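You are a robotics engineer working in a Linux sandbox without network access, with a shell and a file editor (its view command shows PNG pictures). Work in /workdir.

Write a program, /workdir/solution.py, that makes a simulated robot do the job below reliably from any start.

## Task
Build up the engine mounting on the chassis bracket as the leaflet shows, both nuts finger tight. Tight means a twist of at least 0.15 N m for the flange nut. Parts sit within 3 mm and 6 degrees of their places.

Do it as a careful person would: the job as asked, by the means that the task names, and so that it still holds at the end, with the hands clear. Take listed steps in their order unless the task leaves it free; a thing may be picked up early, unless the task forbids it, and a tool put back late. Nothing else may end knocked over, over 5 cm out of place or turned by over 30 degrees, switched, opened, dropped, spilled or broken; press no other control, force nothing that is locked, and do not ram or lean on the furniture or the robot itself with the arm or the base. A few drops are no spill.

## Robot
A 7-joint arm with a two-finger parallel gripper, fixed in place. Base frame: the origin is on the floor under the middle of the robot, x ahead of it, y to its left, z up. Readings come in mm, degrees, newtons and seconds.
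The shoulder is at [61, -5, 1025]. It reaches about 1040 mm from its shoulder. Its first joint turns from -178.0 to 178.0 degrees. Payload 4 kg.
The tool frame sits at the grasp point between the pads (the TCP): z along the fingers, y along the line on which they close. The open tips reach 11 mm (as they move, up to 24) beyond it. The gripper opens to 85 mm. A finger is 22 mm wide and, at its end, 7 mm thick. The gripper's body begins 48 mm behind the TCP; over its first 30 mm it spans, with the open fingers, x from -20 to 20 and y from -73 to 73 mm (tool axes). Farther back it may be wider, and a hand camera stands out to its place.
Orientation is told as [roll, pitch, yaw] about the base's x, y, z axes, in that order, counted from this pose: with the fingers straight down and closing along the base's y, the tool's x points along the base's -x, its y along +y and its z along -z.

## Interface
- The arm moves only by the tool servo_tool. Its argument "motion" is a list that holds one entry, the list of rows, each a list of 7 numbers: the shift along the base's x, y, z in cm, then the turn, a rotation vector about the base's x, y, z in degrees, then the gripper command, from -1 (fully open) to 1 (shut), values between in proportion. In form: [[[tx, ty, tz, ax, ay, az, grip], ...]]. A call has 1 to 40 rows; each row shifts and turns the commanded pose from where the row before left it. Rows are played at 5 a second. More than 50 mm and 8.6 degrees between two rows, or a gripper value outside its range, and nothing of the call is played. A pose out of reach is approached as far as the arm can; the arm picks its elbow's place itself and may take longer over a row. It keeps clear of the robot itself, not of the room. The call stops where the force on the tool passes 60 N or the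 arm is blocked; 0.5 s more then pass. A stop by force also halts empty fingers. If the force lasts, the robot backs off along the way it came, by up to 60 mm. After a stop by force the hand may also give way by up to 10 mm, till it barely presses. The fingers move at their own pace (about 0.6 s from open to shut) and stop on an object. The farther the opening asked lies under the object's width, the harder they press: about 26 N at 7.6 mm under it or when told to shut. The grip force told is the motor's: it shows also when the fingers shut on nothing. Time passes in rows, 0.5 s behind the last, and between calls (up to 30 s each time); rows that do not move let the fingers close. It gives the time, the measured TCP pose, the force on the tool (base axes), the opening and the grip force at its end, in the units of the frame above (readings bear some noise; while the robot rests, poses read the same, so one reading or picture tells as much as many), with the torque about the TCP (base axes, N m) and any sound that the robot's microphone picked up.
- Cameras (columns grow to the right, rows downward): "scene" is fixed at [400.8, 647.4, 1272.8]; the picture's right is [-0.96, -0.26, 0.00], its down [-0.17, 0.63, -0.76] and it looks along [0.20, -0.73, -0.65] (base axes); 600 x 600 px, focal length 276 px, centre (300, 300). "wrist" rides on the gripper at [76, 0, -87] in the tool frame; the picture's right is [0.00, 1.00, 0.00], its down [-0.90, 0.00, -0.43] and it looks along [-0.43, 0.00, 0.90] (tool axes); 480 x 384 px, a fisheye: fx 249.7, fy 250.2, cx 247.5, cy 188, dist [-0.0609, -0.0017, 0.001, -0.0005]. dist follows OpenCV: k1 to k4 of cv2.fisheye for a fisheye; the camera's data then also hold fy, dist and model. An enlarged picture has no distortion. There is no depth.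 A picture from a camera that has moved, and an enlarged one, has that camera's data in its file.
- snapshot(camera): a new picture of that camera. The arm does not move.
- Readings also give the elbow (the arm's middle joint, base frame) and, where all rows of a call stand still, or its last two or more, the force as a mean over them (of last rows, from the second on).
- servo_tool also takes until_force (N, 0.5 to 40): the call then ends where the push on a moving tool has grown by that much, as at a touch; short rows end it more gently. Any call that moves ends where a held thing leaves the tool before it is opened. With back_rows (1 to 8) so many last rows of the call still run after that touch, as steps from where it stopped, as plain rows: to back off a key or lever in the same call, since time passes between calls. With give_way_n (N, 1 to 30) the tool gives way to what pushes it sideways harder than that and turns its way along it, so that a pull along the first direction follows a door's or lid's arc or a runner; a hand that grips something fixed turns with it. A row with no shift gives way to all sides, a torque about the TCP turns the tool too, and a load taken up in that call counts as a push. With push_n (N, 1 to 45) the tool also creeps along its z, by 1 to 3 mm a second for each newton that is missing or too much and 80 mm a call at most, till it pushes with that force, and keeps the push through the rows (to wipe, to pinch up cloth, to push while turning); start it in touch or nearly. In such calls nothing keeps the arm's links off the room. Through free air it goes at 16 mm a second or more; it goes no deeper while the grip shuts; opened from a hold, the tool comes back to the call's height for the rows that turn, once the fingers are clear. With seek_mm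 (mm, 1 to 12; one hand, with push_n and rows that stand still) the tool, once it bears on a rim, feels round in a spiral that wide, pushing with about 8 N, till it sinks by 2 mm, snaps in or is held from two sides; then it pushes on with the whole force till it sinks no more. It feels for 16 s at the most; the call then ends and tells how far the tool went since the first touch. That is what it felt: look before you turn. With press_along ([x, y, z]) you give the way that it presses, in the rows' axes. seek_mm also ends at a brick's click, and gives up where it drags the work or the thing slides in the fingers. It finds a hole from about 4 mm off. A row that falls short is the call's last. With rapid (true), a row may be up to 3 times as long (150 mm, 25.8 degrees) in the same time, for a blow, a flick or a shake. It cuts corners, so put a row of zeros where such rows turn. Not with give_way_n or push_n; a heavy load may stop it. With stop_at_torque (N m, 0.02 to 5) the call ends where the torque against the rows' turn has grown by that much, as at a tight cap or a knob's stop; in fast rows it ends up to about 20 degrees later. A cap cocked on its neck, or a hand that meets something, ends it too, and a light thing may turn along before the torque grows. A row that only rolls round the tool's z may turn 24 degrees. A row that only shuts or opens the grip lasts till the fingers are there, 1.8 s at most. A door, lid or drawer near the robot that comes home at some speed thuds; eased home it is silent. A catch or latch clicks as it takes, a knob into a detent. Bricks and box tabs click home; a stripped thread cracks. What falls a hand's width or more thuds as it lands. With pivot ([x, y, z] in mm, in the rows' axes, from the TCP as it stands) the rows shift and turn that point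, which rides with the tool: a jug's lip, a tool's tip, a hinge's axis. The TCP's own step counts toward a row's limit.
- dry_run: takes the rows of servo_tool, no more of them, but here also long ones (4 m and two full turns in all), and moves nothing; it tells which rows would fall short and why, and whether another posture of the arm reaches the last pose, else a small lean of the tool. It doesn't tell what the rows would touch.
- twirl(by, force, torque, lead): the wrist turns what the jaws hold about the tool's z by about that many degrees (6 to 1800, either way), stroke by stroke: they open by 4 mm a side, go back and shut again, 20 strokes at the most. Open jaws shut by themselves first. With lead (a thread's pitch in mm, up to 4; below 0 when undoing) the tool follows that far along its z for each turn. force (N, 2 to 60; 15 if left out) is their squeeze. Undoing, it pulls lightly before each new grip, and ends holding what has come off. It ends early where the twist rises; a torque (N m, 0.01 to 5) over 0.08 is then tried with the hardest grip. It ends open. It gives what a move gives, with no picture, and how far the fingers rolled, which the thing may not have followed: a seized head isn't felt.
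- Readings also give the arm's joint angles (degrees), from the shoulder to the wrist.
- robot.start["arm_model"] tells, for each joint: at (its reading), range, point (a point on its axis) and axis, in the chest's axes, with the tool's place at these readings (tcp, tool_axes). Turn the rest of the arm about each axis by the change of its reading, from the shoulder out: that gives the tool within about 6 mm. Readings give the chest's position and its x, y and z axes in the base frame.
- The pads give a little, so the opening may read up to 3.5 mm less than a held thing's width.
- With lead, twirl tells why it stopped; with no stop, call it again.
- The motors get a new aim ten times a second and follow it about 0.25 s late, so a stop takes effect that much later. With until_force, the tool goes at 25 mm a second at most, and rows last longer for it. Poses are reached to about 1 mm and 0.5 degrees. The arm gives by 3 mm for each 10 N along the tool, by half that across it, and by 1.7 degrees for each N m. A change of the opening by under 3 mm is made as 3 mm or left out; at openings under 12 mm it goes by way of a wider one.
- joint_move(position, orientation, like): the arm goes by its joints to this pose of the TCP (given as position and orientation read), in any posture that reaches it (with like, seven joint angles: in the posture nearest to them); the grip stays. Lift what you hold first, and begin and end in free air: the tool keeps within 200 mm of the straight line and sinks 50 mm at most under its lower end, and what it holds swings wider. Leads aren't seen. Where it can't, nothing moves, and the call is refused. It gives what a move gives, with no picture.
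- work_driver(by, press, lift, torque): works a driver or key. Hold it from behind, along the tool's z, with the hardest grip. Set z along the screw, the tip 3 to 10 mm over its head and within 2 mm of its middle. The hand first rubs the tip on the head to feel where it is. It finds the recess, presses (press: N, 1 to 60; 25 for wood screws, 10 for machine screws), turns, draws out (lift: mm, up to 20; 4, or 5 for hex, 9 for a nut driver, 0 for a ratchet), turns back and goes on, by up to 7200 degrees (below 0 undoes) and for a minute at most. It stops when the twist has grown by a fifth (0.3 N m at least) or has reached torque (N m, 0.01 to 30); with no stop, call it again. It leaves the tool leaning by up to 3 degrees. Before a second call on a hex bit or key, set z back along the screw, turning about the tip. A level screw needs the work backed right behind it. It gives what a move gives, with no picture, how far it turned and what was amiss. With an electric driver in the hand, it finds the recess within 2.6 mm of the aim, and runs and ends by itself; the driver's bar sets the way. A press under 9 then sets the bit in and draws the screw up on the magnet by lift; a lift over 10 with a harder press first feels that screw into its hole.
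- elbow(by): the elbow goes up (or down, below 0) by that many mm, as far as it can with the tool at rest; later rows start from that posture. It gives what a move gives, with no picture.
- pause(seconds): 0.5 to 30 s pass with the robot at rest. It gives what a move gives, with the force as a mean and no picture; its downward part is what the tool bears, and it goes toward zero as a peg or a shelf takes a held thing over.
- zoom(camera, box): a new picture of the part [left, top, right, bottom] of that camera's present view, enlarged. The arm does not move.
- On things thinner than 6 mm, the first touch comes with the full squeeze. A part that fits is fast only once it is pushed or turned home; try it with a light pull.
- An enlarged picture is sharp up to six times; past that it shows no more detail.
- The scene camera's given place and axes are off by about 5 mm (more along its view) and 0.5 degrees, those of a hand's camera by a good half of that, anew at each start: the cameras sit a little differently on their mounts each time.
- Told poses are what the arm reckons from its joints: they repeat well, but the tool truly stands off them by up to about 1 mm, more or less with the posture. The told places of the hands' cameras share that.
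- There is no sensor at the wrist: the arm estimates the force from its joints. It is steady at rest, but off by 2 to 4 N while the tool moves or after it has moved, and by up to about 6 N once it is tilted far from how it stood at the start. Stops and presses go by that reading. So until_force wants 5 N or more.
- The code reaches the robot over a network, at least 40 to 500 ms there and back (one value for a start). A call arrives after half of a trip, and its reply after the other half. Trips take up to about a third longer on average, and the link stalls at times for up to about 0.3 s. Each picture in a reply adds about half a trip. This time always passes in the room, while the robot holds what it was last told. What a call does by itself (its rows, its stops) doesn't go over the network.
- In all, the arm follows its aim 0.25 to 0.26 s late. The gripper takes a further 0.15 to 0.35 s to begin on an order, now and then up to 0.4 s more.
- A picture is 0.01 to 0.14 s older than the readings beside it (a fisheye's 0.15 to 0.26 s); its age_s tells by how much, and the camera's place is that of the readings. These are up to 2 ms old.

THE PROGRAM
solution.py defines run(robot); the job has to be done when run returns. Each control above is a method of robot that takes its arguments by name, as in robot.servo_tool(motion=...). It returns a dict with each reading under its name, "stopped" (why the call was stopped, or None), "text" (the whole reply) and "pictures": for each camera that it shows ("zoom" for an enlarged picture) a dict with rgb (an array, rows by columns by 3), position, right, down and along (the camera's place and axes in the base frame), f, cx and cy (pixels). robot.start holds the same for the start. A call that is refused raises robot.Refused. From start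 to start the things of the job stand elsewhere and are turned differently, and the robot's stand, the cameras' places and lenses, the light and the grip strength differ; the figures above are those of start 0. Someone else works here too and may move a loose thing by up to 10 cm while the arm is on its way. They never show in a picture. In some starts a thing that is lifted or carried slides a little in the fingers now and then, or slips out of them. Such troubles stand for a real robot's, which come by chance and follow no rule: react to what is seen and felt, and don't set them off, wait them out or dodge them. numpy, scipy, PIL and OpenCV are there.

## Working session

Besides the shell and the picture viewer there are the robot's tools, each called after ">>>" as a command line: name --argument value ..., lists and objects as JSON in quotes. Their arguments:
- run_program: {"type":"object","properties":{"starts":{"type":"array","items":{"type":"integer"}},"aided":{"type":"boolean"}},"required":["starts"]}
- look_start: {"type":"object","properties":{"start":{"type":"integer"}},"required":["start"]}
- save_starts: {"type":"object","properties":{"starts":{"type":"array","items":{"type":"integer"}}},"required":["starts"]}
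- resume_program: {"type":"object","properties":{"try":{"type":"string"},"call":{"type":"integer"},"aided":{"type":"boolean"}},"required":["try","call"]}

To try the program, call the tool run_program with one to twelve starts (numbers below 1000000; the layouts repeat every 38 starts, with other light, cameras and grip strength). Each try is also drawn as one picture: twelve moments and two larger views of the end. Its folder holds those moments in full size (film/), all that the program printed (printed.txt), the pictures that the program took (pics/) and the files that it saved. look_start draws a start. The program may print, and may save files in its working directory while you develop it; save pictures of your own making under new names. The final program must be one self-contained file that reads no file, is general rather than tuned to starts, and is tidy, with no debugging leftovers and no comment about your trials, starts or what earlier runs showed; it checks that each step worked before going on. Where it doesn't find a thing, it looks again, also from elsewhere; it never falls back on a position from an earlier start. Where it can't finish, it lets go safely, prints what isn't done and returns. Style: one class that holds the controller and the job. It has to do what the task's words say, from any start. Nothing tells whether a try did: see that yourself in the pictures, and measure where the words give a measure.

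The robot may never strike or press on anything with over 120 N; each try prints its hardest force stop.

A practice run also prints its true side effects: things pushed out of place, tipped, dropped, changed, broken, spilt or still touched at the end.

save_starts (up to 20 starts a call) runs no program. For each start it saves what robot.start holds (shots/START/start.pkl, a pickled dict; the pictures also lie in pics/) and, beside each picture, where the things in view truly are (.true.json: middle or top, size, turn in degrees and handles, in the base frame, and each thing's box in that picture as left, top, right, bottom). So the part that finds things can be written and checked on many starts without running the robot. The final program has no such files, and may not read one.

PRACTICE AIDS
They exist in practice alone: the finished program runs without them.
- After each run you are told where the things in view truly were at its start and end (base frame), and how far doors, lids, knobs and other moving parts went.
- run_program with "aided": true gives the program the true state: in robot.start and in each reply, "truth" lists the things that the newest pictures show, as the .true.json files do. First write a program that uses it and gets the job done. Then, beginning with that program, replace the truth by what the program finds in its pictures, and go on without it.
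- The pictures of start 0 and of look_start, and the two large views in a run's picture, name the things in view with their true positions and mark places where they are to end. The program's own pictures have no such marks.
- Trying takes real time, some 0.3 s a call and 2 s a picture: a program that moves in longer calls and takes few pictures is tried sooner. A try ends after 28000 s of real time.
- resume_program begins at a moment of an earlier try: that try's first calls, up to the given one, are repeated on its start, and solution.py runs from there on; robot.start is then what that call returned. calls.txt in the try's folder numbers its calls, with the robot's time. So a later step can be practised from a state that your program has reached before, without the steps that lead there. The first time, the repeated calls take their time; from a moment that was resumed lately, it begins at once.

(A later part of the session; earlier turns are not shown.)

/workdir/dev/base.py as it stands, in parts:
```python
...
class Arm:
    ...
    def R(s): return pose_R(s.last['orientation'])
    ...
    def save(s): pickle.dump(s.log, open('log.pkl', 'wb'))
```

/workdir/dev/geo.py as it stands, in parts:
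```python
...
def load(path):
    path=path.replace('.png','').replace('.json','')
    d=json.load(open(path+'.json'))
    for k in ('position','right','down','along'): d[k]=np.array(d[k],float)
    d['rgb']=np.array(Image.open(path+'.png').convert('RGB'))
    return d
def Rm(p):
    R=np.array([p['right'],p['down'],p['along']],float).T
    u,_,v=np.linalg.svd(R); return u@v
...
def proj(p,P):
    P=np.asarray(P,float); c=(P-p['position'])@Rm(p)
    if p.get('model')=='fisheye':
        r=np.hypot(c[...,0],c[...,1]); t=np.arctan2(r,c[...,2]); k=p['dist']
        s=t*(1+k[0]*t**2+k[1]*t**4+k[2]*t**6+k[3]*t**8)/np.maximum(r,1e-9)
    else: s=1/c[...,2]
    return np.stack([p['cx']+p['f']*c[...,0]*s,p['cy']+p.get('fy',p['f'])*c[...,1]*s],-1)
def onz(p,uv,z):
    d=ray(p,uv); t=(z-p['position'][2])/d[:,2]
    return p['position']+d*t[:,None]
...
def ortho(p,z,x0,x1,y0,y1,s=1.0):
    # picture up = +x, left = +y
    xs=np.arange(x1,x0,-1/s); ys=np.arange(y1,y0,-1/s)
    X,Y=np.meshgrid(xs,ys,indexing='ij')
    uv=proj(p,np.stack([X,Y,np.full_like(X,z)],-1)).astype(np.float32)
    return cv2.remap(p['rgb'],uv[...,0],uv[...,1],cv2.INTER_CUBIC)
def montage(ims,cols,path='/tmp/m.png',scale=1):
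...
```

```bash
cd /workdir; head -26 runs/007_start0/printed.txt
```

```text
go [551.5 206.5 950. ] [0, 0, 45] -> [551.0, 206.2, 949.7] [-0.1, -0.1, 45.1] [-1.7, 1.5, 2.7] 85.1 None t 3.3 [37.6, 35.8, 26.4, 77.1, -16.0, 70.7, -145.2]
go [611.   75.1 840. ] [0, 0, 45] -> [610.4, 74.0, 839.7] [-0.1, -0.1, 45.1] [-1.1, 1.9, 1.6] 85.1 None t 5.8 [20.9, 45.7, 24.2, 80.3, -20.2, 58.1, -127.4]
go [514.9 -21.  840. ] [0, 0, 45] -> [514.5, -21.3, 840.3] [-0.1, -0.1, 45.1] [-0.5, 0.2, -0.8] 85.1 None t 9.2 [13.6, 35.2, 24.6, 102.4, -19.4, 46.5, -114.4]
go [514.9  63.8 840. ] [0, 0, -45] -> [514.8, 63.7, 839.8] [-0.1, 0.0, -44.9] [-1.6, -0.6, 2.2] 85.1 None t 14.3 [51.9, 67.4, 90.1, 102.4, -67.7, 85.3, -175.3]
go [567.7 -37.7 840. ] [0, 0, 100] -> [568.0, -37.0, 840.1] [0.0, 0.0, 99.9] [-1.2, 1.3, 0.6] 85.1 None t 20.8 [30.5, 53.7, 64.4, 91.7, -51.3, 68.5, -35.0]
go [509.4 186.2 840. ] [0, 0, 45] -> [509.6, 186.8, 839.4] [-0.2, -0.1, 45.0] [-1.4, -0.5, 1.1] 85.1 None t 24.8 [62.9, 59.8, 77.6, 96.9, -60.5, 75.7, -108.0]
go [413.3  90.1 840. ] [0, 0, 45] -> [413.5, 91.2, 839.3] [0.1, 0.0, 45.0] [-1.6, 0.1, 1.5] 85.1 None t 28.3 [64.2, 51.7, 82.3, 120.4, -58.2, 66.3, -88.3]
go [413.3 174.9 840. ] [0, 0, -45] -> [413.5, 174.4, 839.9] [0.1, 0.1, -44.7] [-1.4, 1.4, 2.2] 85.1 None t 33.8 [68.5, 91.2, 119.8, 115.1, -77.7, 117.5, -175.5]
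go [466.1  73.4 840. ] [0, 0, 100] -> [466.8, 75.2, 839.9] [-0.1, 0.0, 99.9] [-1.6, 0.4, 1.7] 85.1 None t 40.3 [57.9, 64.7, 91.2, 111.5, -65.9, 82.0, -28.0]
go [341.8 330.  840. ] [0, 0, 45] -> [343.1, 332.2, 839.5] [0.1, -0.2, 45.0] [-1.9, -0.2, 0.2] 85.1 None t 44.6 [94.5, 77.0, 102.4, 107.3, -74.0, 97.6, -119.7]
go [245.7 233.9 840. ] [0, 0, 45] -> [247.3, 236.7, 839.7] [0.0, 0.0, 45.1] [-1.3, -0.9, 2.0] 85.1 None t 48.0 [103.6, 74.1, 110.1, 131.5, -64.9, 93.8, -103.4]
go [245.7 318.7 840. ] [0, 0, -45] -> [248.0, 297.0, 839.4] [0.2, 0.0, -21.0] [-0.6, 0.4, 1.6] 85.1 None t 52.3 [101.4, 91.1, 122.0, 122.8, -72.5, 117.1, -175.7]
go [298.5 217.2 840. ] [0, 0, 100] -> [300.5, 196.2, 839.9] [0.2, 0.0, 124.2] [-2.3, 1.1, 2.4] 85.1 None t 58.7 [93.7, 55.9, 93.5, 129.9, -60.6, 71.4, -23.5]
go [453.5 356.5 840. ] [0, 0, 45] -> [455.5, 335.9, 839.9] [0.5, 0.1, 69.2] [-2.9, 0.4, 0.1] 85.1 None t 62.8 [78.9, 70.9, 89.6, 89.4, -70.8, 90.3, -100.5]
go [357.4 260.4 840. ] [0, 0, 45] -> [359.2, 239.8, 839.8] [0.5, 0.1, 69.2] [-1.9, 0.7, 1.8] 85.1 None t 66.3 [87.8, 66.3, 95.3, 116.7, -66.3, 84.4, -82.1]
go [357.4 345.2 840. ] [0, 0, -45] -> [359.1, 319.9, 839.9] [0.5, 0.0, -15.7] [-1.4, 1.8, -0.1] 85.1 None t 71.0 [89.0, 86.9, 113.2, 107.0, -80.2, 111.2, -175.3]
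go [410.2 243.7 840. ] [0, 0, 100] -> [412.5, 219.2, 839.9] [0.2, 0.1, 129.3] [-2.4, 0.4, 1.4] 85.1 None t 77.3 [79.2, 63.4, 89.5, 110.9, -64.8, 80.3, -21.2]
go [429. 454. 840.] [0, 0, 45] -> [431.2, 428.9, 839.3] [0.3, 0.0, 74.2] [-2.3, -0.9, 2.9] 85.1 None t 81.8 [83.3, 74.9, 92.0, 78.2, -75.7, 95.2, -110.0]
go [332.9 357.9 840. ] [0, 0, 45] -> [335.6, 332.8, 839.8] [0.3, 0.0, 74.2] [-0.7, 1.6, 0.4] 85.1 None t 85.2 [96.1, 72.1, 97.4, 107.8, -70.7, 91.6, -92.7]
go [332.9 442.7 840. ] [0, 0, -45] -> [334.9, 402.4, 839.3] [0.2, 0.0, 1.0] [-0.7, 0.6, -0.1] 85.1 None t 89.8 [93.5, 89.8, 115.5, 96.7, -86.8, 115.3, -175.1]
go [385.7 341.2 840. ] [0, 0, 100] -> [388.0, 302.0, 839.2] [0.3, -0.2, 145.9] [-1.9, 0.8, 2.1] 85.1 None t 96.2 [87.3, 64.0, 87.1, 104.9, -65.1, 81.2, -19.1]
go [632.6 295.6 870. ] [0, 0, 45] -> [634.8, 256.8, 869.5] [0.3, 0.4, 90.8] [-2.2, 1.0, 3.0] 85.1 None t 100.3 [50.1, 72.0, 86.4, 57.9, -72.4, 96.9, -81.0]
go [576.1 239.1 840. ] [0, 0, 45] -> [578.4, 199.8, 839.8] [0.3, 0.2, 90.8] [-1.0, 0.4, 2.2] 85.1 None t 104.2 [56.3, 71.6, 87.6, 80.7, -71.1, 90.9, -65.1]
go [576.1 323.9 840. ] [0, 0, -45] -> [578.6, 284.8, 839.4] [0.1, 0.3, 0.8] [0.6, -0.1, 1.8] 85.1 None t 110.0 [60.2, 76.6, 93.1, 71.6, -78.2, 97.4, -166.7]
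go [628.9 222.4 840. ] [0, 0, 100] -> [631.6, 184.5, 839.6] [0.0, 0.3, 145.7] [-0.9, 0.1, 3.2] 85.1 None t 117.1 [48.2, 70.4, 81.5, 69.7, -68.6, 88.9, -14.4]
go [526.9 261.4 870. ] [0, 0, 45] -> [529.4, 224.0, 869.9] [0.0, 0.0, 90.8] [0.6, -1.5, 1.0] 85.1 None t 121.7 [64.4, 69.4, 92.7, 87.7, -69.4, 93.3, -64.7]
```

View /tmp/m0.png

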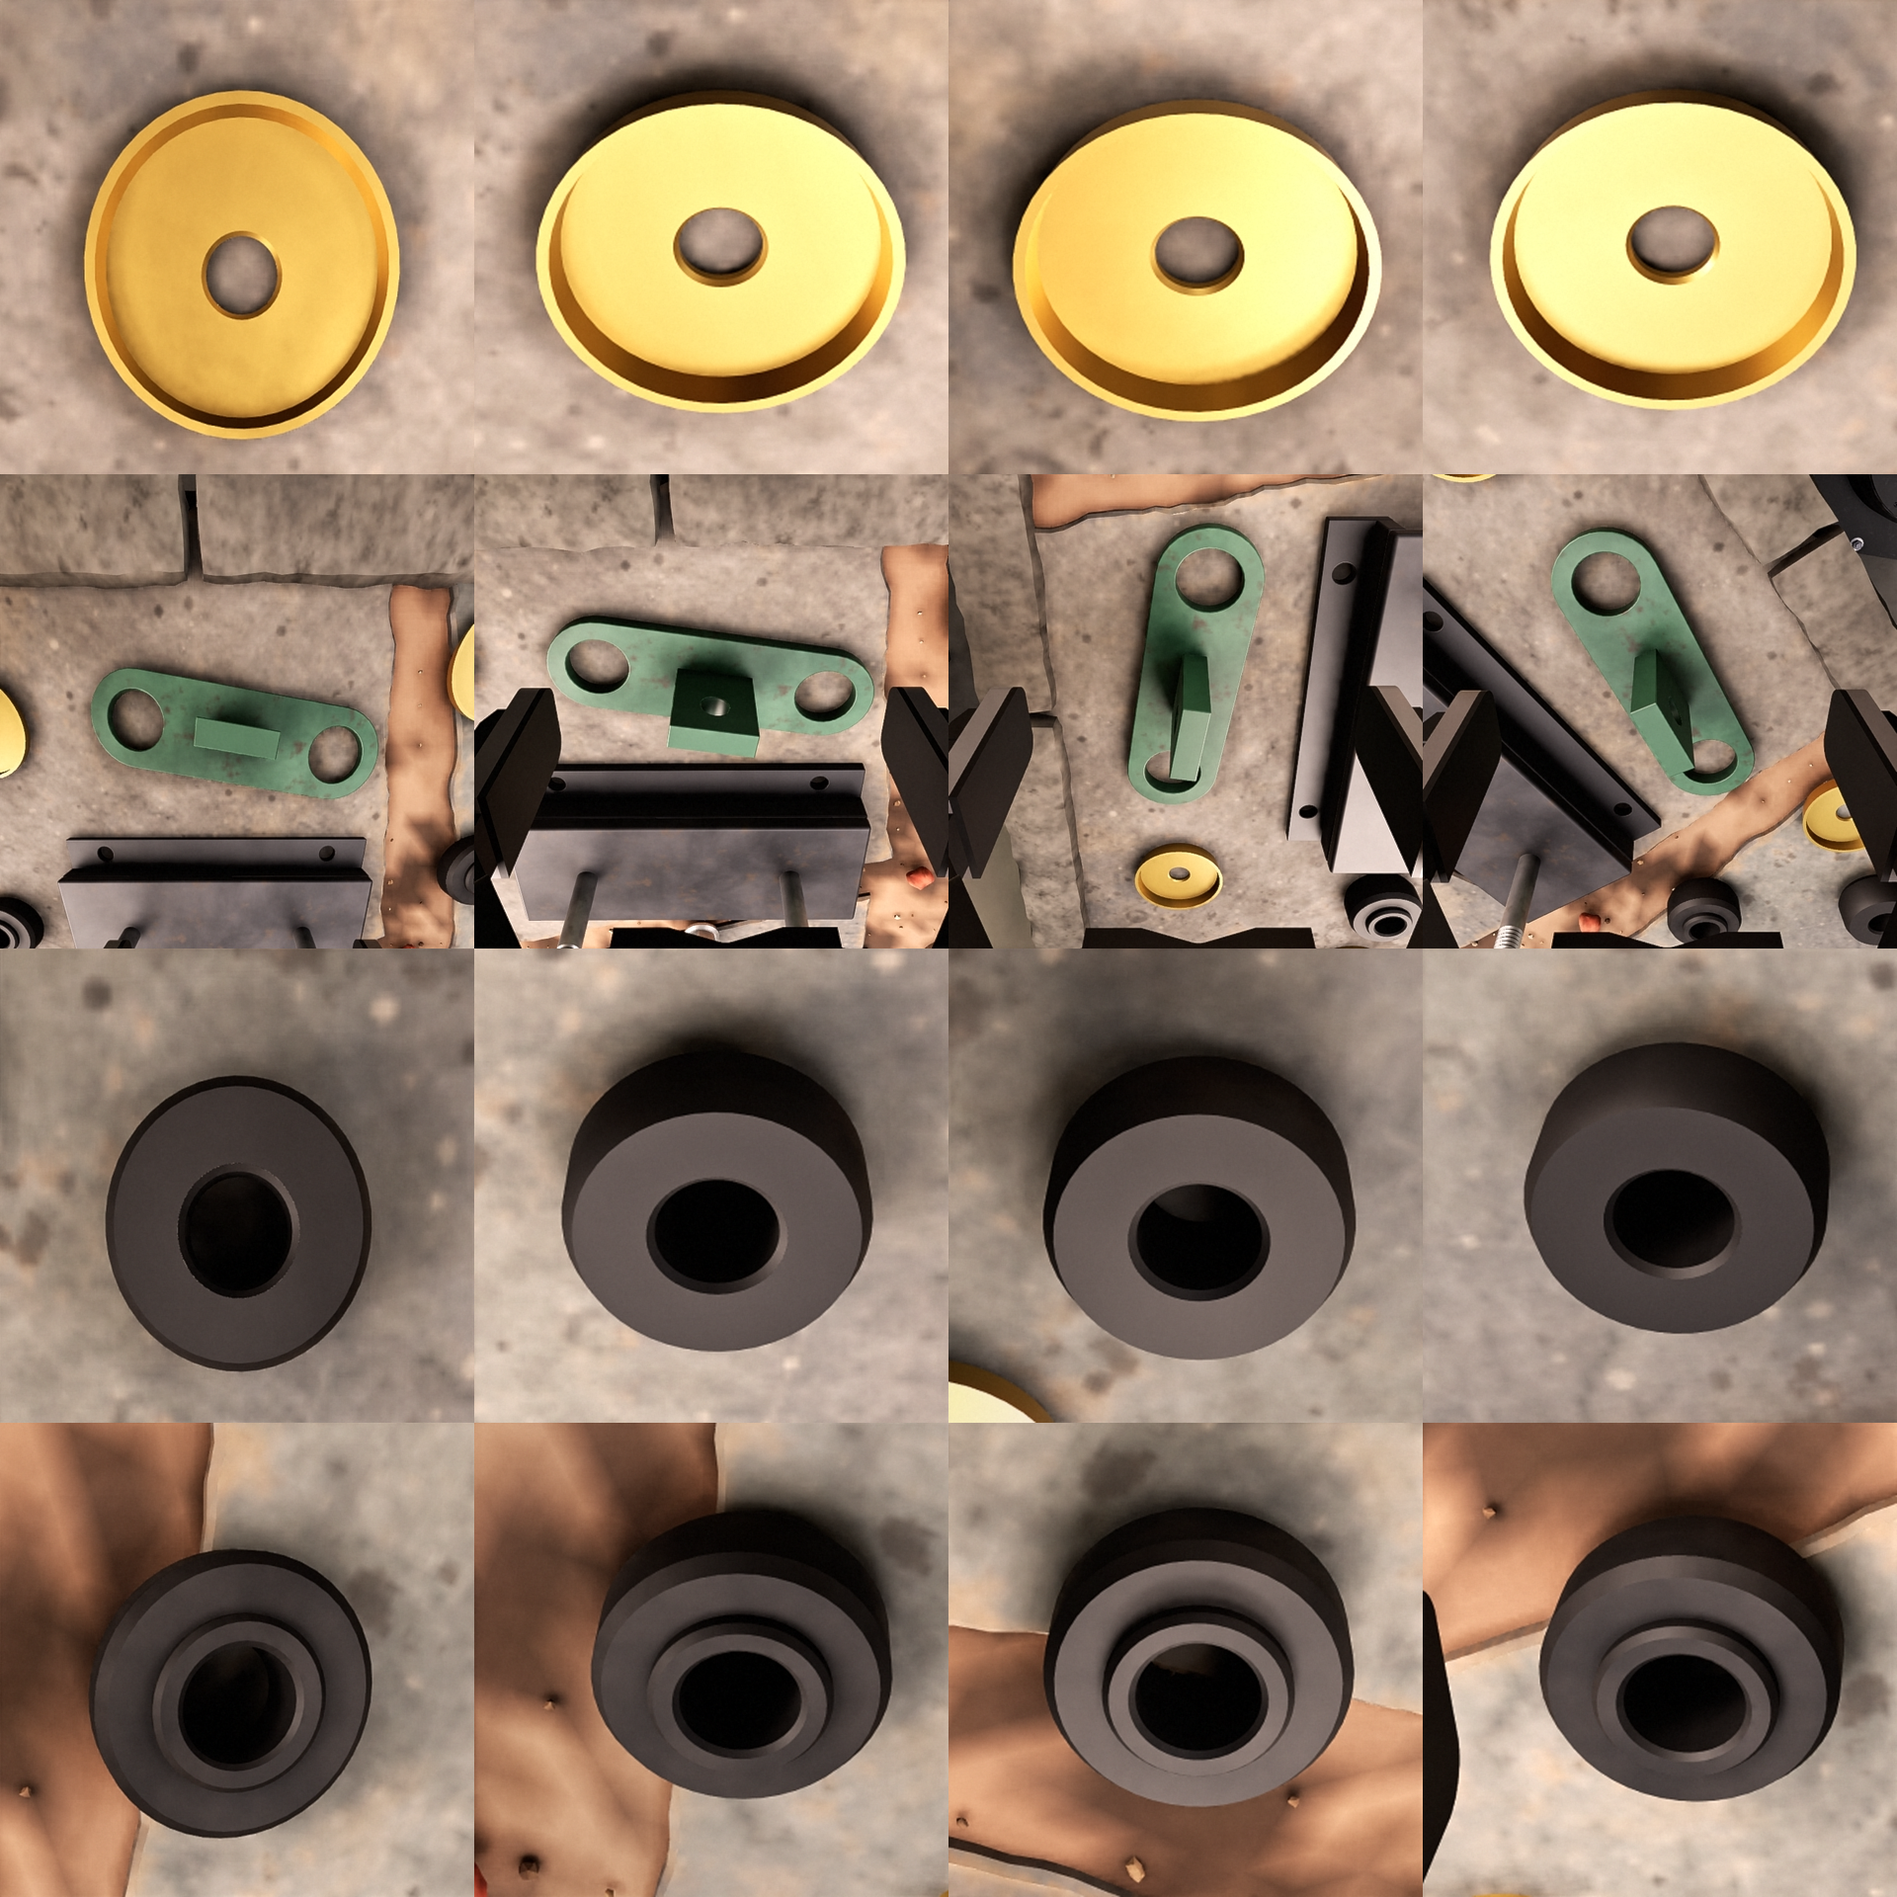

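View /tmp/m1.png

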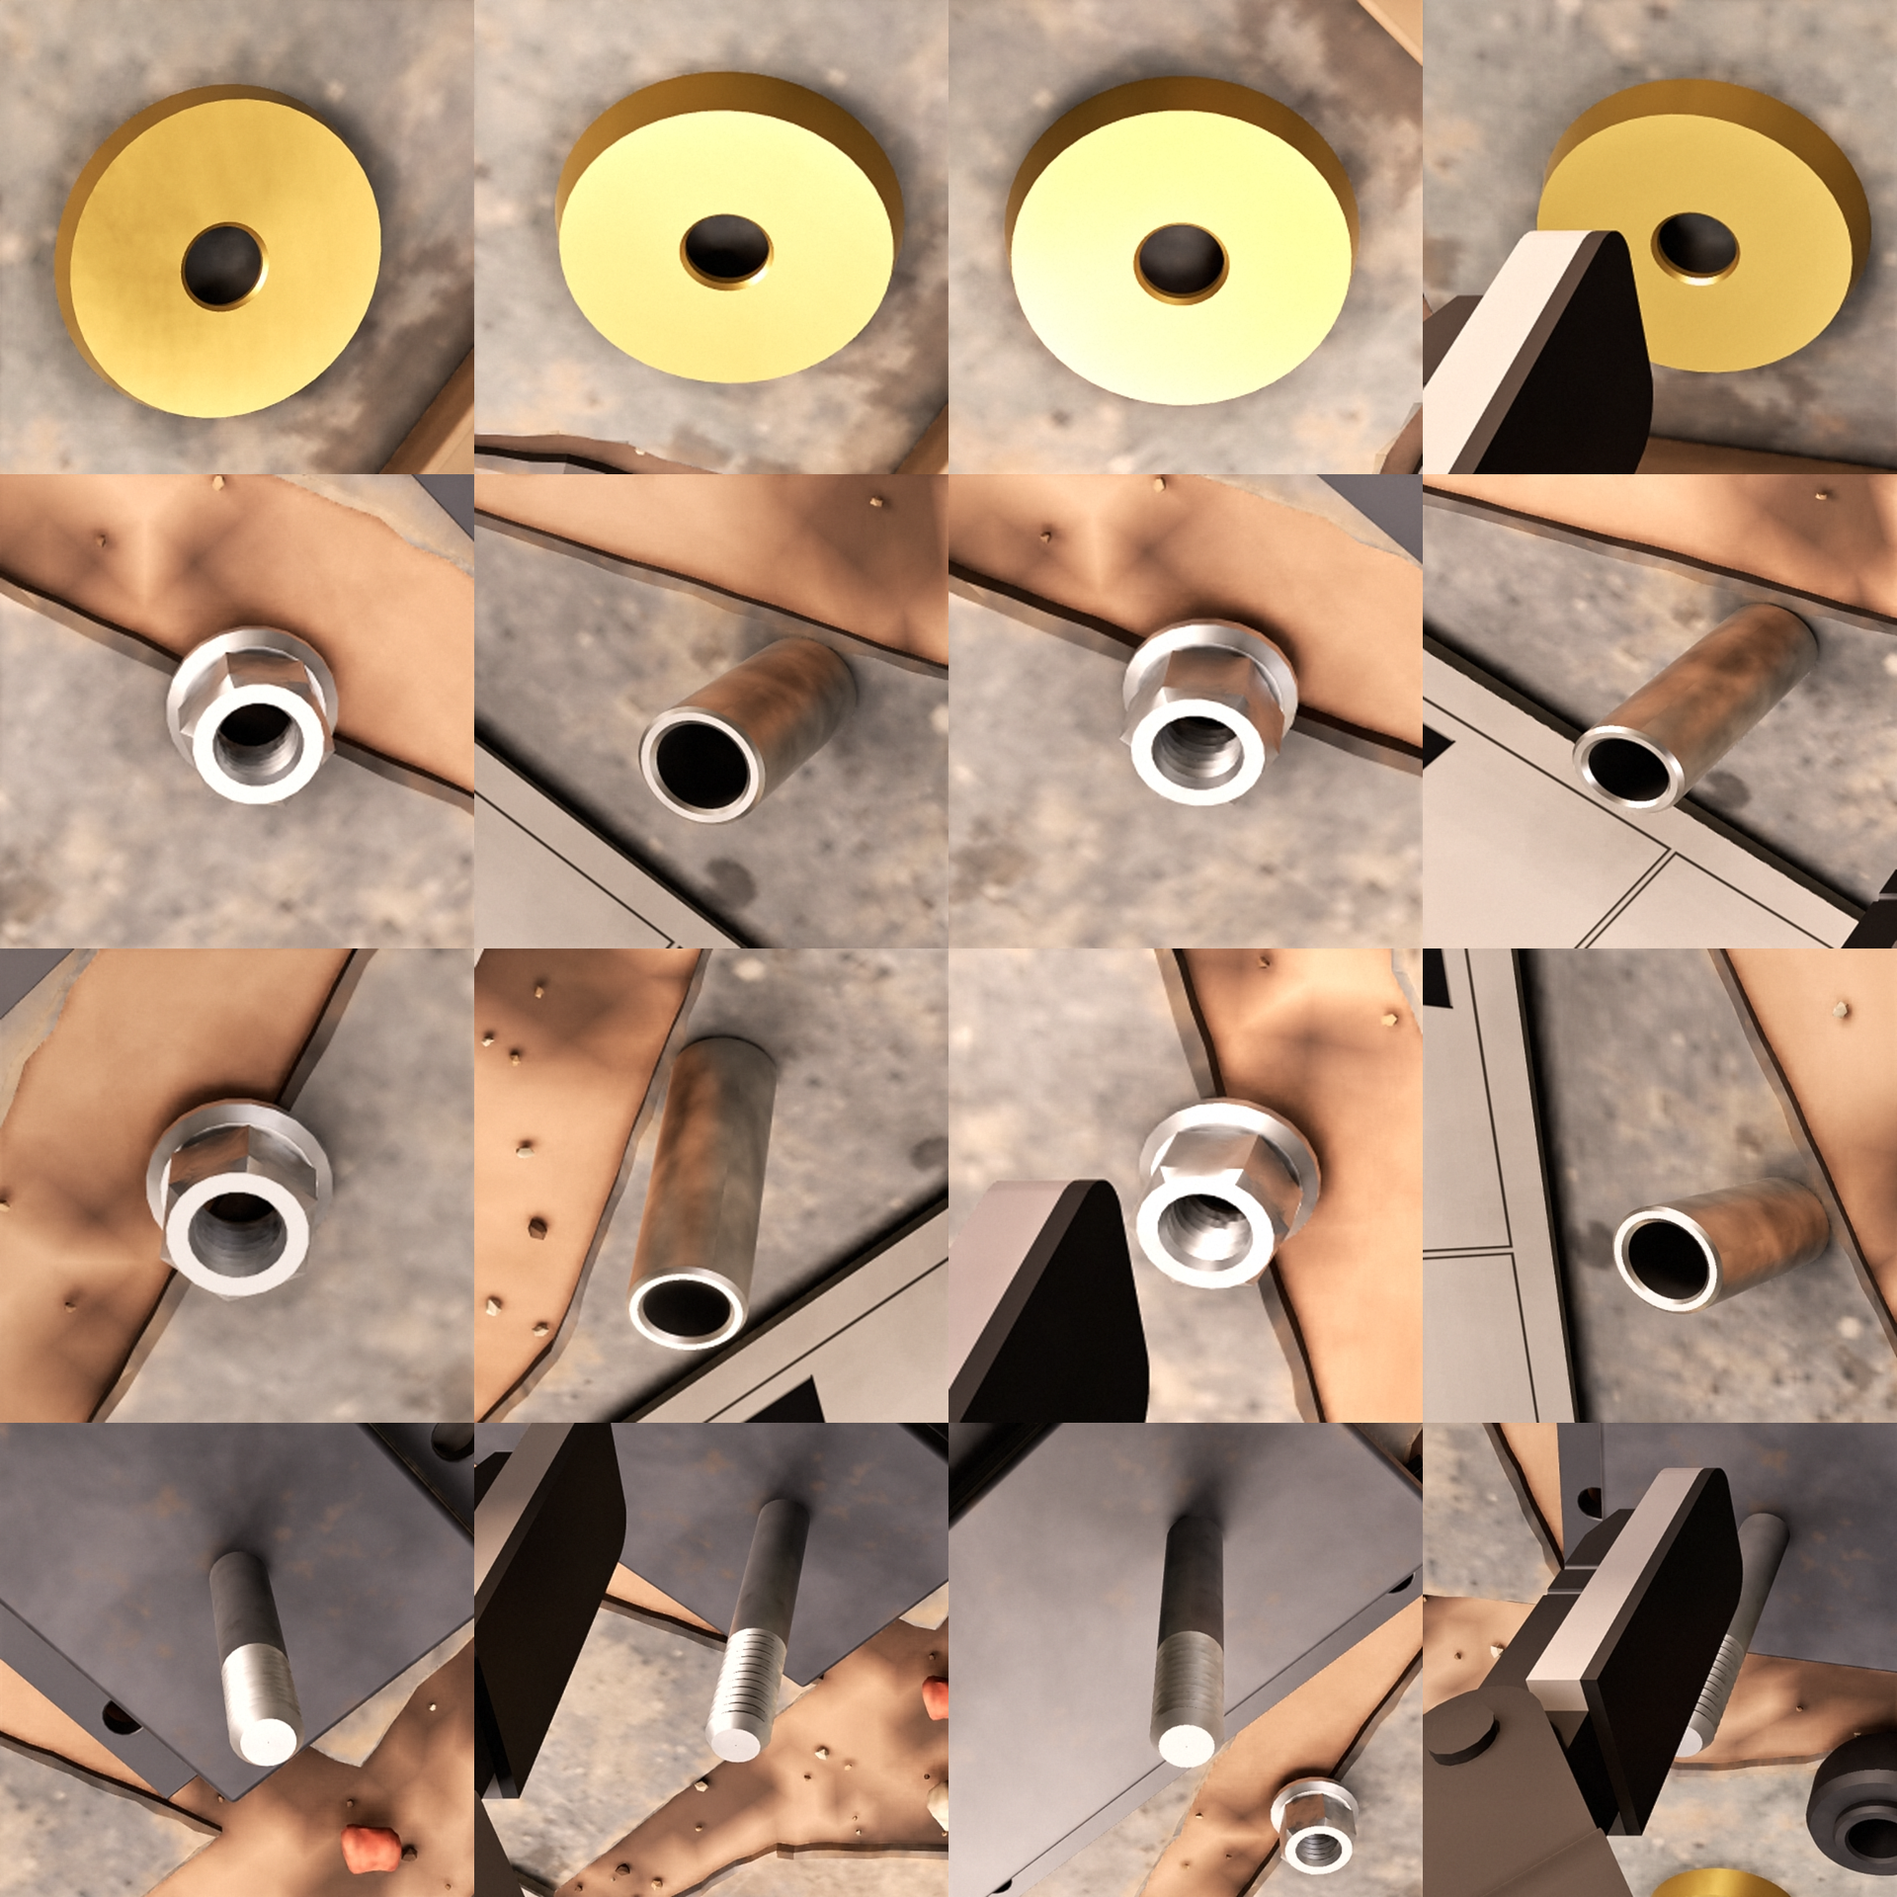

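View /tmp/m2.png

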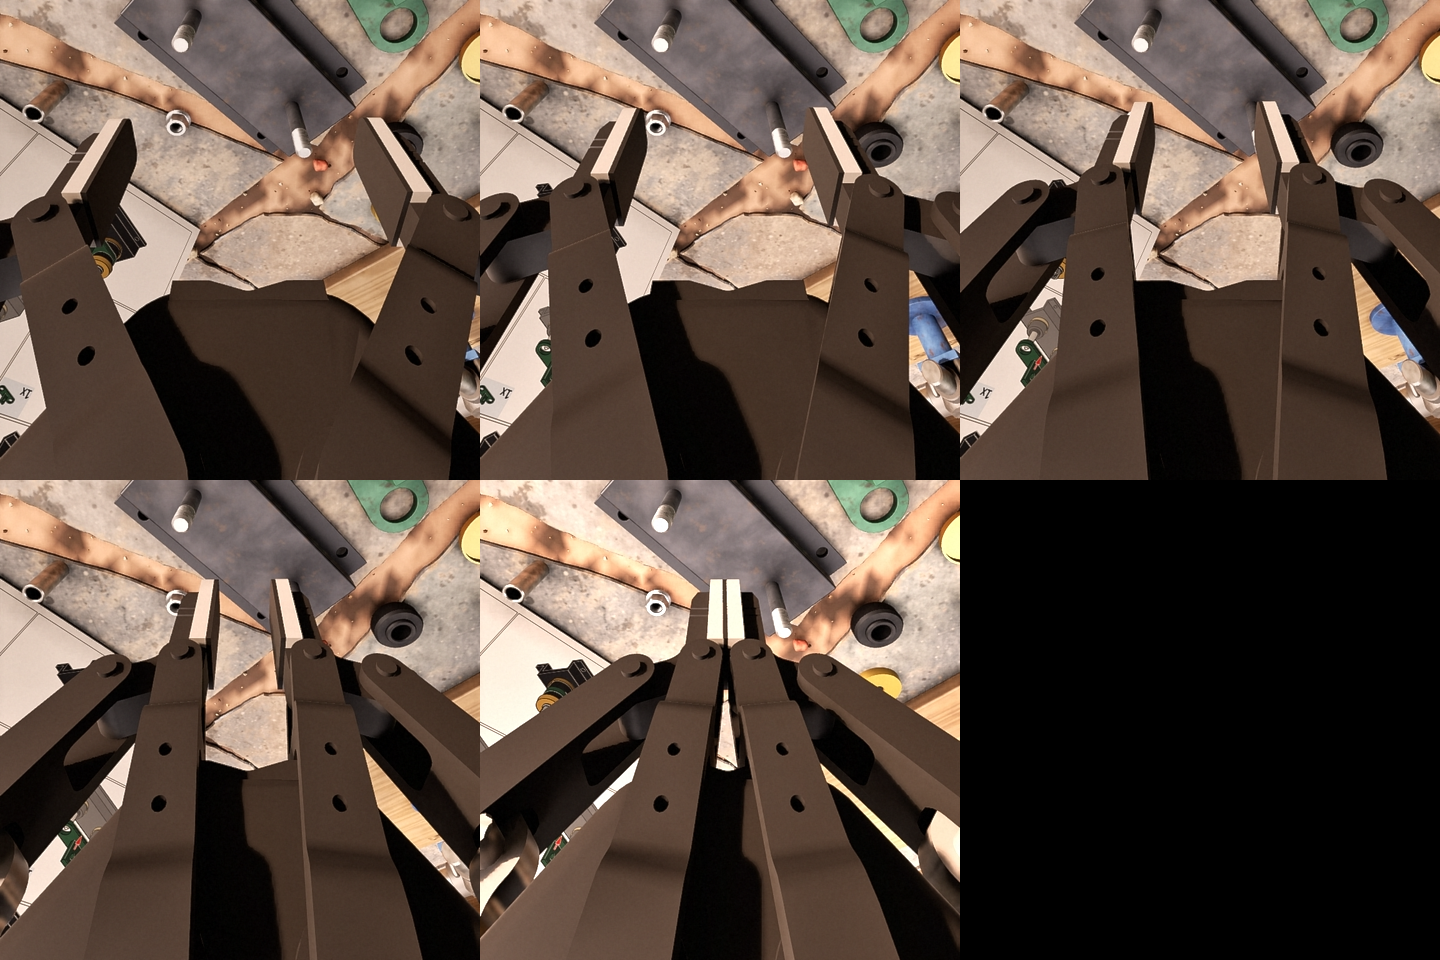

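```bash
cd /workdir/dev; cat > ba.py <<'EOF'
from geo import *
import pickle, sys
from scipy.optimize import least_squares
from scipy.spatial.transform import Rotation as Rot
def corrected(p,x):
    q=dict(p); R=Rm(p); q['position']=p['position']+R@x[:3]; R2=R@Rot.from_rotvec(np.radians(x[3:6])).as_matrix()
    q['right'],q['down'],q['along']=R2.T; return q
def matches(W,z0,tol=12):
    sift=cv2.SIFT_create(1500,contrastThreshold=0.01)
    F=[]
    for p in W:
        g=cv2.cvtColor(p['rgb'],cv2.COLOR_RGB2GRAY)
        k,d=sift.detectAndCompute(g,None); uv=np.array([a.pt for a in k])+0.25
        F.append((uv,d,onz(p,uv,z0)))
    M=[]
    bf=cv2.BFMatcher()
    for i in range(len(W)):
        for j in range(i):
            m=[a for a,b in bf.knnMatch(F[i][1],F[j][1],2) if a.distance<0.7*b.distance]
            if len(m)<10: continue
            a=np.array([x.queryIdx for x in m]); b=np.array([x.trainIdx for x in m])
            ok=np.linalg.norm(F[i][2][a]-F[j][2][b],axis=1)<tol
            if ok.sum()>=10: M.append((i,j,F[i][0][a[ok]],F[j][0][b[ok]]))
    return M
if __name__=='__main__':
    L=pickle.load(open('../runs/007_start0/log.pkl','rb'))
    W=[p for p in L if p['tag']=='wide']
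    M=matches(W,715); print(len(M),sum(len(m[2]) for m in M))
    def res(x,per=False):
        Q=[corrected(p,np.r_[x[:6]]) for p in W]
        if per:
            for k,q in enumerate(Q): q['position']=q['position']+x[7+3*k:10+3*k]
        r=np.concatenate([(onz(Q[i],a,x[6])-onz(Q[j],b,x[6]))[:,:2].ravel() for i,j,a,b in M])
        Rm0=Rm(W[0]); 
        return np.r_[r, 100*(Rm0@x[:3])[2], x[7:]*0.5]
    s=least_squares(res,np.r_[np.zeros(6),715],loss='cauchy',f_scale=0.3)
    print(s.x.round(2),np.median(abs(s.fun)))
    s2=least_squares(res,np.r_[s.x,np.zeros(3*len(W))],args=(True,),loss='cauchy',f_scale=0.3)
    print(s2.x[:7].round(2),np.median(abs(s2.fun)))
    for k,p in enumerate(W): print(p['tcp'],p['ori'],s2.x[7+3*k:10+3*k].round(2))
    np.save('ba0.npy',s2.x)
EOF
time python ba.py
```

```text
284 24011
[-9.7000e-01 -1.3800e+00 -6.6000e-01  1.0000e-02 -1.6000e-01  2.1000e-01
  7.1776e+02] 0.22549166695529266
[-1.1530e+01  1.1058e+02  5.2910e+01  2.0000e-02  1.3490e+01 -2.9000e+01
  9.2574e+02] 5.864337629191141e-05
[610.4  74.  839.7] [-0.1, -0.1, 45.1] [-167.64  142.5    -0.33]
[514.5 -21.3 840.3] [-0.1, -0.1, 45.1] [-71.86 237.69  -0.52]
[514.8  63.7 839.8] [-0.1, 0.0, -44.9] [-56.28 218.41  -0.24]
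[568.  -37.  840.1] [0.0, 0.0, 99.9] [-8.7810e+01  2.3048e+02 -1.9000e-01]
[509.6 186.8 839.4] [-0.2, -0.1, 45.0] [-66.82  29.68  -0.2 ]
[413.5  91.2 839.3] [0.1, 0.0, 45.0] [ 28.88 125.14   0.46]
[413.5 174.4 839.9] [0.1, 0.1, -44.7] [ 45.26 108.03  -0.46]
[466.8  75.2 839.9] [-0.1, 0.0, 99.9] [ 13.1  118.4   -0.22]
[343.1 332.2 839.5] [0.1, -0.2, 45.0] [ 9.9550e+01 -1.1522e+02 -5.0000e-02]
[247.3 236.7 839.7] [0.0, 0.0, 45.1] [ 1.954e+02 -2.020e+01 -1.000e-01]
[248.  297.  839.4] [0.2, 0.0, -21.0] [196.63 -28.21   0.47]
[300.5 196.2 839.9] [0.2, 0.0, 124.2] [ 1.9924e+02  3.0000e-02 -5.0000e-02]
[455.5 335.9 839.9] [0.5, 0.1, 69.2] [ 6.0000e-02 -1.3399e+02 -5.4000e-01]
[359.2 239.8 839.8] [0.5, 0.1, 69.2] [ 96.24 -37.8    0.19]
[359.1 319.9 839.9] [0.5, 0.0, -15.7] [ 82.93 -54.29   0.18]
[412.5 219.2 839.9] [0.2, 0.1, 129.3] [ 9.124e+01 -2.164e+01 -8.000e-02]
[431.2 428.9 839.3] [0.3, 0.0, 74.2] [  28.26 -228.79    0.25]
[335.6 332.8 839.8] [0.3, 0.0, 74.2] [ 1.2368e+02 -1.3282e+02 -1.2000e-01]
[334.9 402.4 839.3] [0.2, 0.0, 1.0] [ 1.0205e+02 -1.5041e+02  8.0000e-02]
[388.  302.  839.2] [0.3, -0.2, 145.9] [127.1  -96.5    0.36]
[634.8 256.8 869.5] [0.3, 0.4, 90.8] [-162.99  -62.55  -29.61]
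[578.4 199.8 839.8] [0.3, 0.2, 90.8] [-106.28   -5.26    0.14]
[578.6 284.8 839.4] [0.1, 0.3, 0.8] [-142.07  -32.44    0.4 ]
[631.6 184.5 839.6] [0.0, 0.3, 145.7] [-116.19   21.      0.47]
[529.4 224.  869.9] [0.0, 0.0, 90.8] [-56.74 -28.97 -29.92]
[472.6 167.1 839.7] [0.0, 0.1, 90.8] [-0.05 27.42 -0.11]
[472.6 251.9 840. ] [0.0, 0.3, 0.7] [-36.07   0.06   0.1 ]
[526.3 151.7 839.8] [0.1, 0.0, 145.5] [-11.06  53.68  -0.19]
[611.  143.8 869.7] [0.2, 0.2, 90.9] [-138.64   50.61  -29.8 ]
[553.6  87.  839.6] [0.2, 0.2, 90.9] [-81.38 107.4    0.32]
[554.3 172.3 839.5] [0.0, -0.1, 0.5] [-1.1671e+02  8.0140e+01  6.0000e-02]
[607.6  71.7 839.9] [0.3, 0.2, 145.5] [-9.2680e+01  1.3344e+02  2.0000e-02]
real	1m59.783s
user	2m24.492s
sys	0m2.161s
```

```bash
cd /workdir/dev; cat > ba2.py <<'EOF'
from ba import *
L=pickle.load(open('../runs/007_start0/log.pkl','rb'))
W=[p for p in L if p['tag']=='wide']
M=matches(W,717.8,6)
x0=np.array([-.97,-1.38,-.66,.01,-.16,.21,717.76])
def res0(x):
    Q=[corrected(p,x[:6]) for p in W]
    for k,q in enumerate(Q):
        if len(x)>7: q['position']=q['position']+x[7+3*k:10+3*k]
    return [(onz(Q[i],a,x[6])-onz(Q[j],b,x[6]))[:,:2] for i,j,a,b in M]
r=res0(x0); M2=[]
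for (i,j,a,b),e in zip(M,r):
    ok=np.linalg.norm(e-np.median(e,0),axis=1)<0.5
    idx=np.random.permutation(np.flatnonzero(ok))[:25]
    if len(idx)>=10: M2.append((i,j,a[idx],b[idx]))
M=M2
def res(x): return np.r_[np.concatenate(res0(x)).ravel()/0.2, 100*(Rm(W[0])@x[:3])[2], x[7:]/0.1]
s=least_squares(res,np.r_[x0,np.zeros(3*len(W))],method='lm')
print(s.x[:7].round(2),np.median(abs(s.fun))*0.2)
for k,p in enumerate(W): print(p['tcp'],p['ori'],s.x[7+3*k:10+3*k].round(2))
np.save('ba0.npy',s.x)
EOF
time python ba2.py
```

```text
[-1.0500e+00 -1.3200e+00 -6.3000e-01  2.0000e-02 -1.5000e-01  2.1000e-01
  7.1768e+02] 0.09600371633894156
[610.4  74.  839.7] [-0.1, -0.1, 45.1] [0.2  0.06 0.05]
[514.5 -21.3 840.3] [-0.1, -0.1, 45.1] [ 0.   -0.18  0.03]
[514.8  63.7 839.8] [-0.1, 0.0, -44.9] [-0.21  0.31  0.  ]
[568.  -37.  840.1] [0.0, 0.0, 99.9] [-0.08 -0.09 -0.03]
[509.6 186.8 839.4] [-0.2, -0.1, 45.0] [-0.08 -0.08 -0.07]
[413.5  91.2 839.3] [0.1, 0.0, 45.0] [-0.07 -0.04 -0.03]
[413.5 174.4 839.9] [0.1, 0.1, -44.7] [-0.08  0.02 -0.18]
[466.8  75.2 839.9] [-0.1, 0.0, 99.9] [-0.23  0.04 -0.09]
[343.1 332.2 839.5] [0.1, -0.2, 45.0] [-0.09 -0.04 -0.01]
[247.3 236.7 839.7] [0.0, 0.0, 45.1] [ 0.13 -0.23 -0.01]
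[248.  297.  839.4] [0.2, 0.0, -21.0] [ 0.09 -0.08  0.22]
[300.5 196.2 839.9] [0.2, 0.0, 124.2] [ 0.08  0.   -0.08]
[455.5 335.9 839.9] [0.5, 0.1, 69.2] [ 0.12 -0.31 -0.19]
[359.2 239.8 839.8] [0.5, 0.1, 69.2] [ 0.15 -0.   -0.1 ]
[359.1 319.9 839.9] [0.5, 0.0, -15.7] [-0.    0.08 -0.04]
[412.5 219.2 839.9] [0.2, 0.1, 129.3] [-0.05 -0.18 -0.  ]
[431.2 428.9 839.3] [0.3, 0.0, 74.2] [0.04 0.08 0.11]
[335.6 332.8 839.8] [0.3, 0.0, 74.2] [-0.1   0.21  0.05]
[334.9 402.4 839.3] [0.2, 0.0, 1.0] [-0.    0.01  0.07]
[388.  302.  839.2] [0.3, -0.2, 145.9] [ 0.24 -0.01 -0.11]
[634.8 256.8 869.5] [0.3, 0.4, 90.8] [-0.19 -0.01 -0.21]
[578.4 199.8 839.8] [0.3, 0.2, 90.8] [0.23 0.31 0.02]
[578.6 284.8 839.4] [0.1, 0.3, 0.8] [0.03 0.06 0.13]
[631.6 184.5 839.6] [0.0, 0.3, 145.7] [-0.18  0.11  0.17]
[529.4 224.  869.9] [0.0, 0.0, 90.8] [0.09 0.18 0.19]
[472.6 167.1 839.7] [0.0, 0.1, 90.8] [-0.   -0.22 -0.09]
[472.6 251.9 840. ] [0.0, 0.3, 0.7] [ 0.02 -0.06  0.13]
[526.3 151.7 839.8] [0.1, 0.0, 145.5] [-0.03 -0.06 -0.03]
[611.  143.8 869.7] [0.2, 0.2, 90.9] [-0.04  0.03 -0.08]
[553.6  87.  839.6] [0.2, 0.2, 90.9] [-0.05  0.01  0.09]
[554.3 172.3 839.5] [0.0, -0.1, 0.5] [0.25 0.15 0.1 ]
[607.6  71.7 839.9] [0.3, 0.2, 145.5] [-0.18 -0.04  0.01]
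real	0m17.331s
user	0m25.663s
sys	0m0.463s
```

```bash
cd /workdir/dev; cat > prof.py <<'EOF'
from ba import *
from scipy.ndimage import map_coordinates, gaussian_filter
from scipy.optimize import minimize
def grad(p,s=1.0):
    g=np.log(p['rgb'].astype(np.float32)+12)
    g=cv2.GaussianBlur(g,(0,0),s)
    p['gx']=cv2.Sobel(g,cv2.CV_32F,1,0)/8; p['gy']=cv2.Sobel(g,cv2.CV_32F,0,1)/8
th=np.linspace(0,2*np.pi,90,endpoint=False); E=np.stack([np.cos(th),np.sin(th),0*th],1)
def edge(p,c,r,z):
    r=np.asarray(r)[...,None,None]; z=np.asarray(z)[...,None,None]
    P=np.array([c[0],c[1],0])+r*E+z*np.array([0,0,1.])
    uv=proj(p,P)-0.5; t=np.roll(uv,-1,-2)-np.roll(uv,1,-2); t/=np.linalg.norm(t,axis=-1,keepdims=True)
    u=uv[...,0].reshape(-1,90).astype(np.float32); v=uv[...,1].reshape(-1,90).astype(np.float32)
    t=t.reshape(-1,90,2)
    gx=cv2.remap(p['gx'],u,v,cv2.INTER_LINEAR); gy=cv2.remap(p['gy'],u,v,cv2.INTER_LINEAR)
    gn=np.linalg.norm(gx*t[...,1:]-gy*t[...,:1],axis=-1); gt=np.linalg.norm(gx*t[...,:1]+gy*t[...,1:],axis=-1)
    return np.sqrt(np.maximum(gn-gt,0)).mean(-1).reshape(uv.shape[:-2])
if __name__=='__main__':
    L=pickle.load(open('../runs/007_start0/log.pkl','rb'))
    x=np.load('ba0.npy'); k=0; V={}
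    for i,p in enumerate(L):
        if p['tag']=='wide': k+=1; continue
        if p['tag']=='fingers': continue
        q=corrected(p,x[:6]); q['position']=q['position']+x[7+3*k:10+3*k]; grad(q); V.setdefault(p['tag'],[]).append(q)
    pickle.dump(V,open('V0.pkl','wb'))
    Z=x[6]
    seeds=dict(cupup=[(245,279),(249,250),(252,259),(253,248)],plain=[(241,285),(245,291),(253,298),(253,279)],collar=[(240,274),(268,280),(253,279),(266,271)],cupdn=[(227,270),(255,255),(235,268),(275,251)],nut=[(261,274),(251,281),(240,289),(249,287)],slv=[(231,294),(208,298),(215,366),(246,314)],stud=[(272,323),(266,328),(241,327)])
    ims=[]
    for n,uvs in seeds.items():
        X,e=tri([(p,uv) for p,uv in zip(V[n],uvs)]); Vn=V[n][:len(uvs)]
        rs=np.arange(2,30,0.1)
        sc=lambda c:np.sum(np.sort(sum(edge(p,c,rs,c[2]+0*rs) for p in Vn))[-3:])
        s=minimize(lambda c:-sc(c),X,method='Nelder-Mead',options=dict(initial_simplex=X+np.r_[np.zeros((1,3)),np.eye(3)*0.3],xatol=0.01))
        c=s.x; print(n,X.round(2),np.round(e,2),c.round(2),'h',round(c[2]-Z,2))
        zs=np.arange(-3,max(c[2]-Z+8,26),0.1)
        S=np.array([sum(edge(p,c,rs,Z+z+0*rs) for p in Vn)/len(Vn) for z in zs])
        from scipy.ndimage import maximum_filter
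        pk=np.argwhere((S==maximum_filter(S,(15,7))))
        pk=sorted(pk,key=lambda a:-S[a[0],a[1]])[:9]
        print('   ',[(round(float(rs[b]),1),round(float(zs[a]),1),round(float(S[a,b]),2)) for a,b in pk])
        ims.append((np.clip(S[::-1][:500]/S.max(),0,1)*255).astype(np.uint8))
    montage(ims,7)
EOF
time python prof.py
```

```text
cupup [557.56  20.58 720.43] [0.1  0.1  0.09 0.11] [557.52  20.59 720.64] h 2.97
    [(7.3, 3.0, 0.57), (28.0, 7.9, 0.56), (26.1, 7.9, 0.54), (6.6, 1.9, 0.49), (25.0, 2.4, 0.47), (28.4, 4.9, 0.4), (27.3, 6.3, 0.39), (27.2, -0.5, 0.38), (26.5, 4.8, 0.36)]
plain [289.37 275.72 739.32] [0.25 0.03 0.01 0.28] [289.39 275.93 739.27] h 21.59
    [(9.5, 20.4, 0.73), (22.0, 21.6, 0.6), (10.6, 22.0, 0.54), (23.7, 19.2, 0.42), (23.9, 6.4, 0.38), (23.1, 23.7, 0.36), (25.0, 8.8, 0.35), (9.4, 23.6, 0.34), (10.9, 18.4, 0.31)]
collar [398.92 302.34 737.11] [1.34 0.94 0.58 0.85] [398.54 303.21 738.13] h 20.46
    [(9.5, 20.4, 0.69), (10.5, 21.7, 0.55), (22.0, 17.9, 0.54), (24.0, 15.0, 0.54), (13.5, 21.4, 0.45), (14.6, 20.1, 0.41), (15.0, 18.6, 0.37), (24.0, 3.7, 0.3), (13.6, 15.7, 0.3)]
cupdn [375.46 398.33 725.43] [0.09 0.04 0.12 0.19] [375.34 398.39 725.62] h 7.94
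    [(6.5, 7.0, 0.65), (7.4, 8.0, 0.59), (26.0, 7.9, 0.55), (28.0, -0.1, 0.28), (3.3, 11.2, 0.2), (4.8, 4.0, 0.18), (4.4, 3.4, 0.18), (3.6, 2.6, 0.18), (29.3, 2.7, 0.18)]
nut [618.76 280.1  731.19] [0.4  0.23 0.5  1.08] [618.41 279.75 731.67] h 13.99
    [(6.3, 14.0, 0.69), (9.1, 13.9, 0.48), (5.5, 12.5, 0.44), (12.6, 0.1, 0.35), (12.5, 1.3, 0.32), (2.5, 9.0, 0.26), (7.6, 16.1, 0.24), (5.2, 2.4, 0.24), (10.6, 4.1, 0.24)]
slv [729.3 244.1 761. ] [0.4  0.12 0.18 0.34] [728.97 244.18 761.19] h 43.51
    [(6.4, 43.5, 0.94), (7.1, 44.3, 0.59), (8.3, 44.2, 0.43), (9.0, 43.5, 0.36), (9.1, 41.3, 0.24), (2.0, 50.4, 0.22), (2.7, 49.6, 0.22), (3.3, 50.0, 0.2), (2.5, 36.1, 0.2)]
stud [510.55 246.39 806.01] [0.22 0.22 0.02] [510.68 246.41 805.97] h 88.29
    [(4.4, 88.3, 0.47), (6.0, 66.7, 0.32), (6.0, 86.1, 0.24), (6.0, 28.0, 0.24), (6.1, 57.0, 0.17), (6.1, 45.2, 0.16), (6.1, 51.4, 0.15), (6.1, 72.3, 0.15), (6.1, 53.5, 0.15)]
real	0m59.417s
user	0m57.960s
sys	0m0.828s
```

View /tmp/m.png

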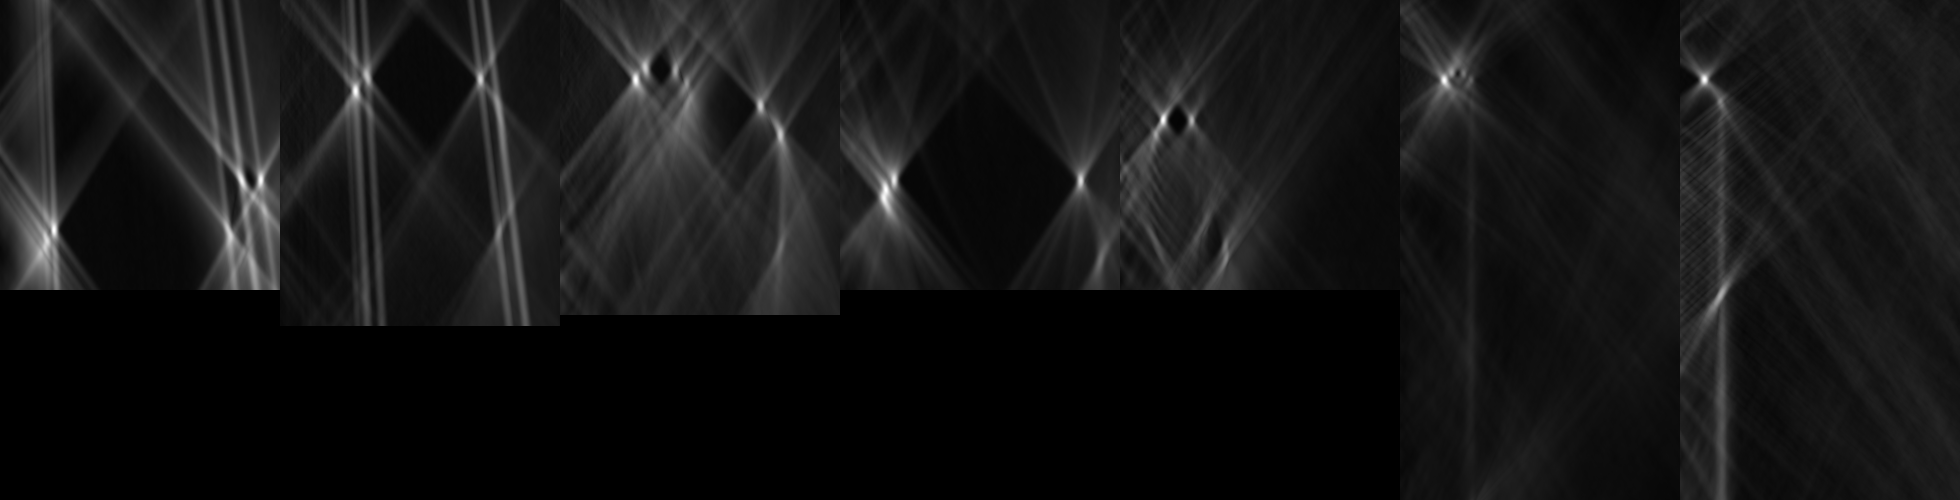

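```bash
cd /workdir/dev; python - <<'EOF'
from geo import *
ims=[]
for i in range(20):
    p=load(f'../shots/{i}/pics/000_wrist')
    o=ortho(p,720,-200,900,-900,900,0.27)
    def px(x,y): return (int((900-y)*0.27),int((900-x)*0.27))
    cv2.circle(o,px(61,0),3,(255,0,0),-1)
    for r in (300,735): cv2.circle(o,px(61,0),int(r*0.27),(255,0,0),1)
    cv2.putText(o,str(i),(5,20),0,0.7,(255,255,0),2)
    ims.append(o)
montage(ims,4)
EOF
```

```text
(no output)
```

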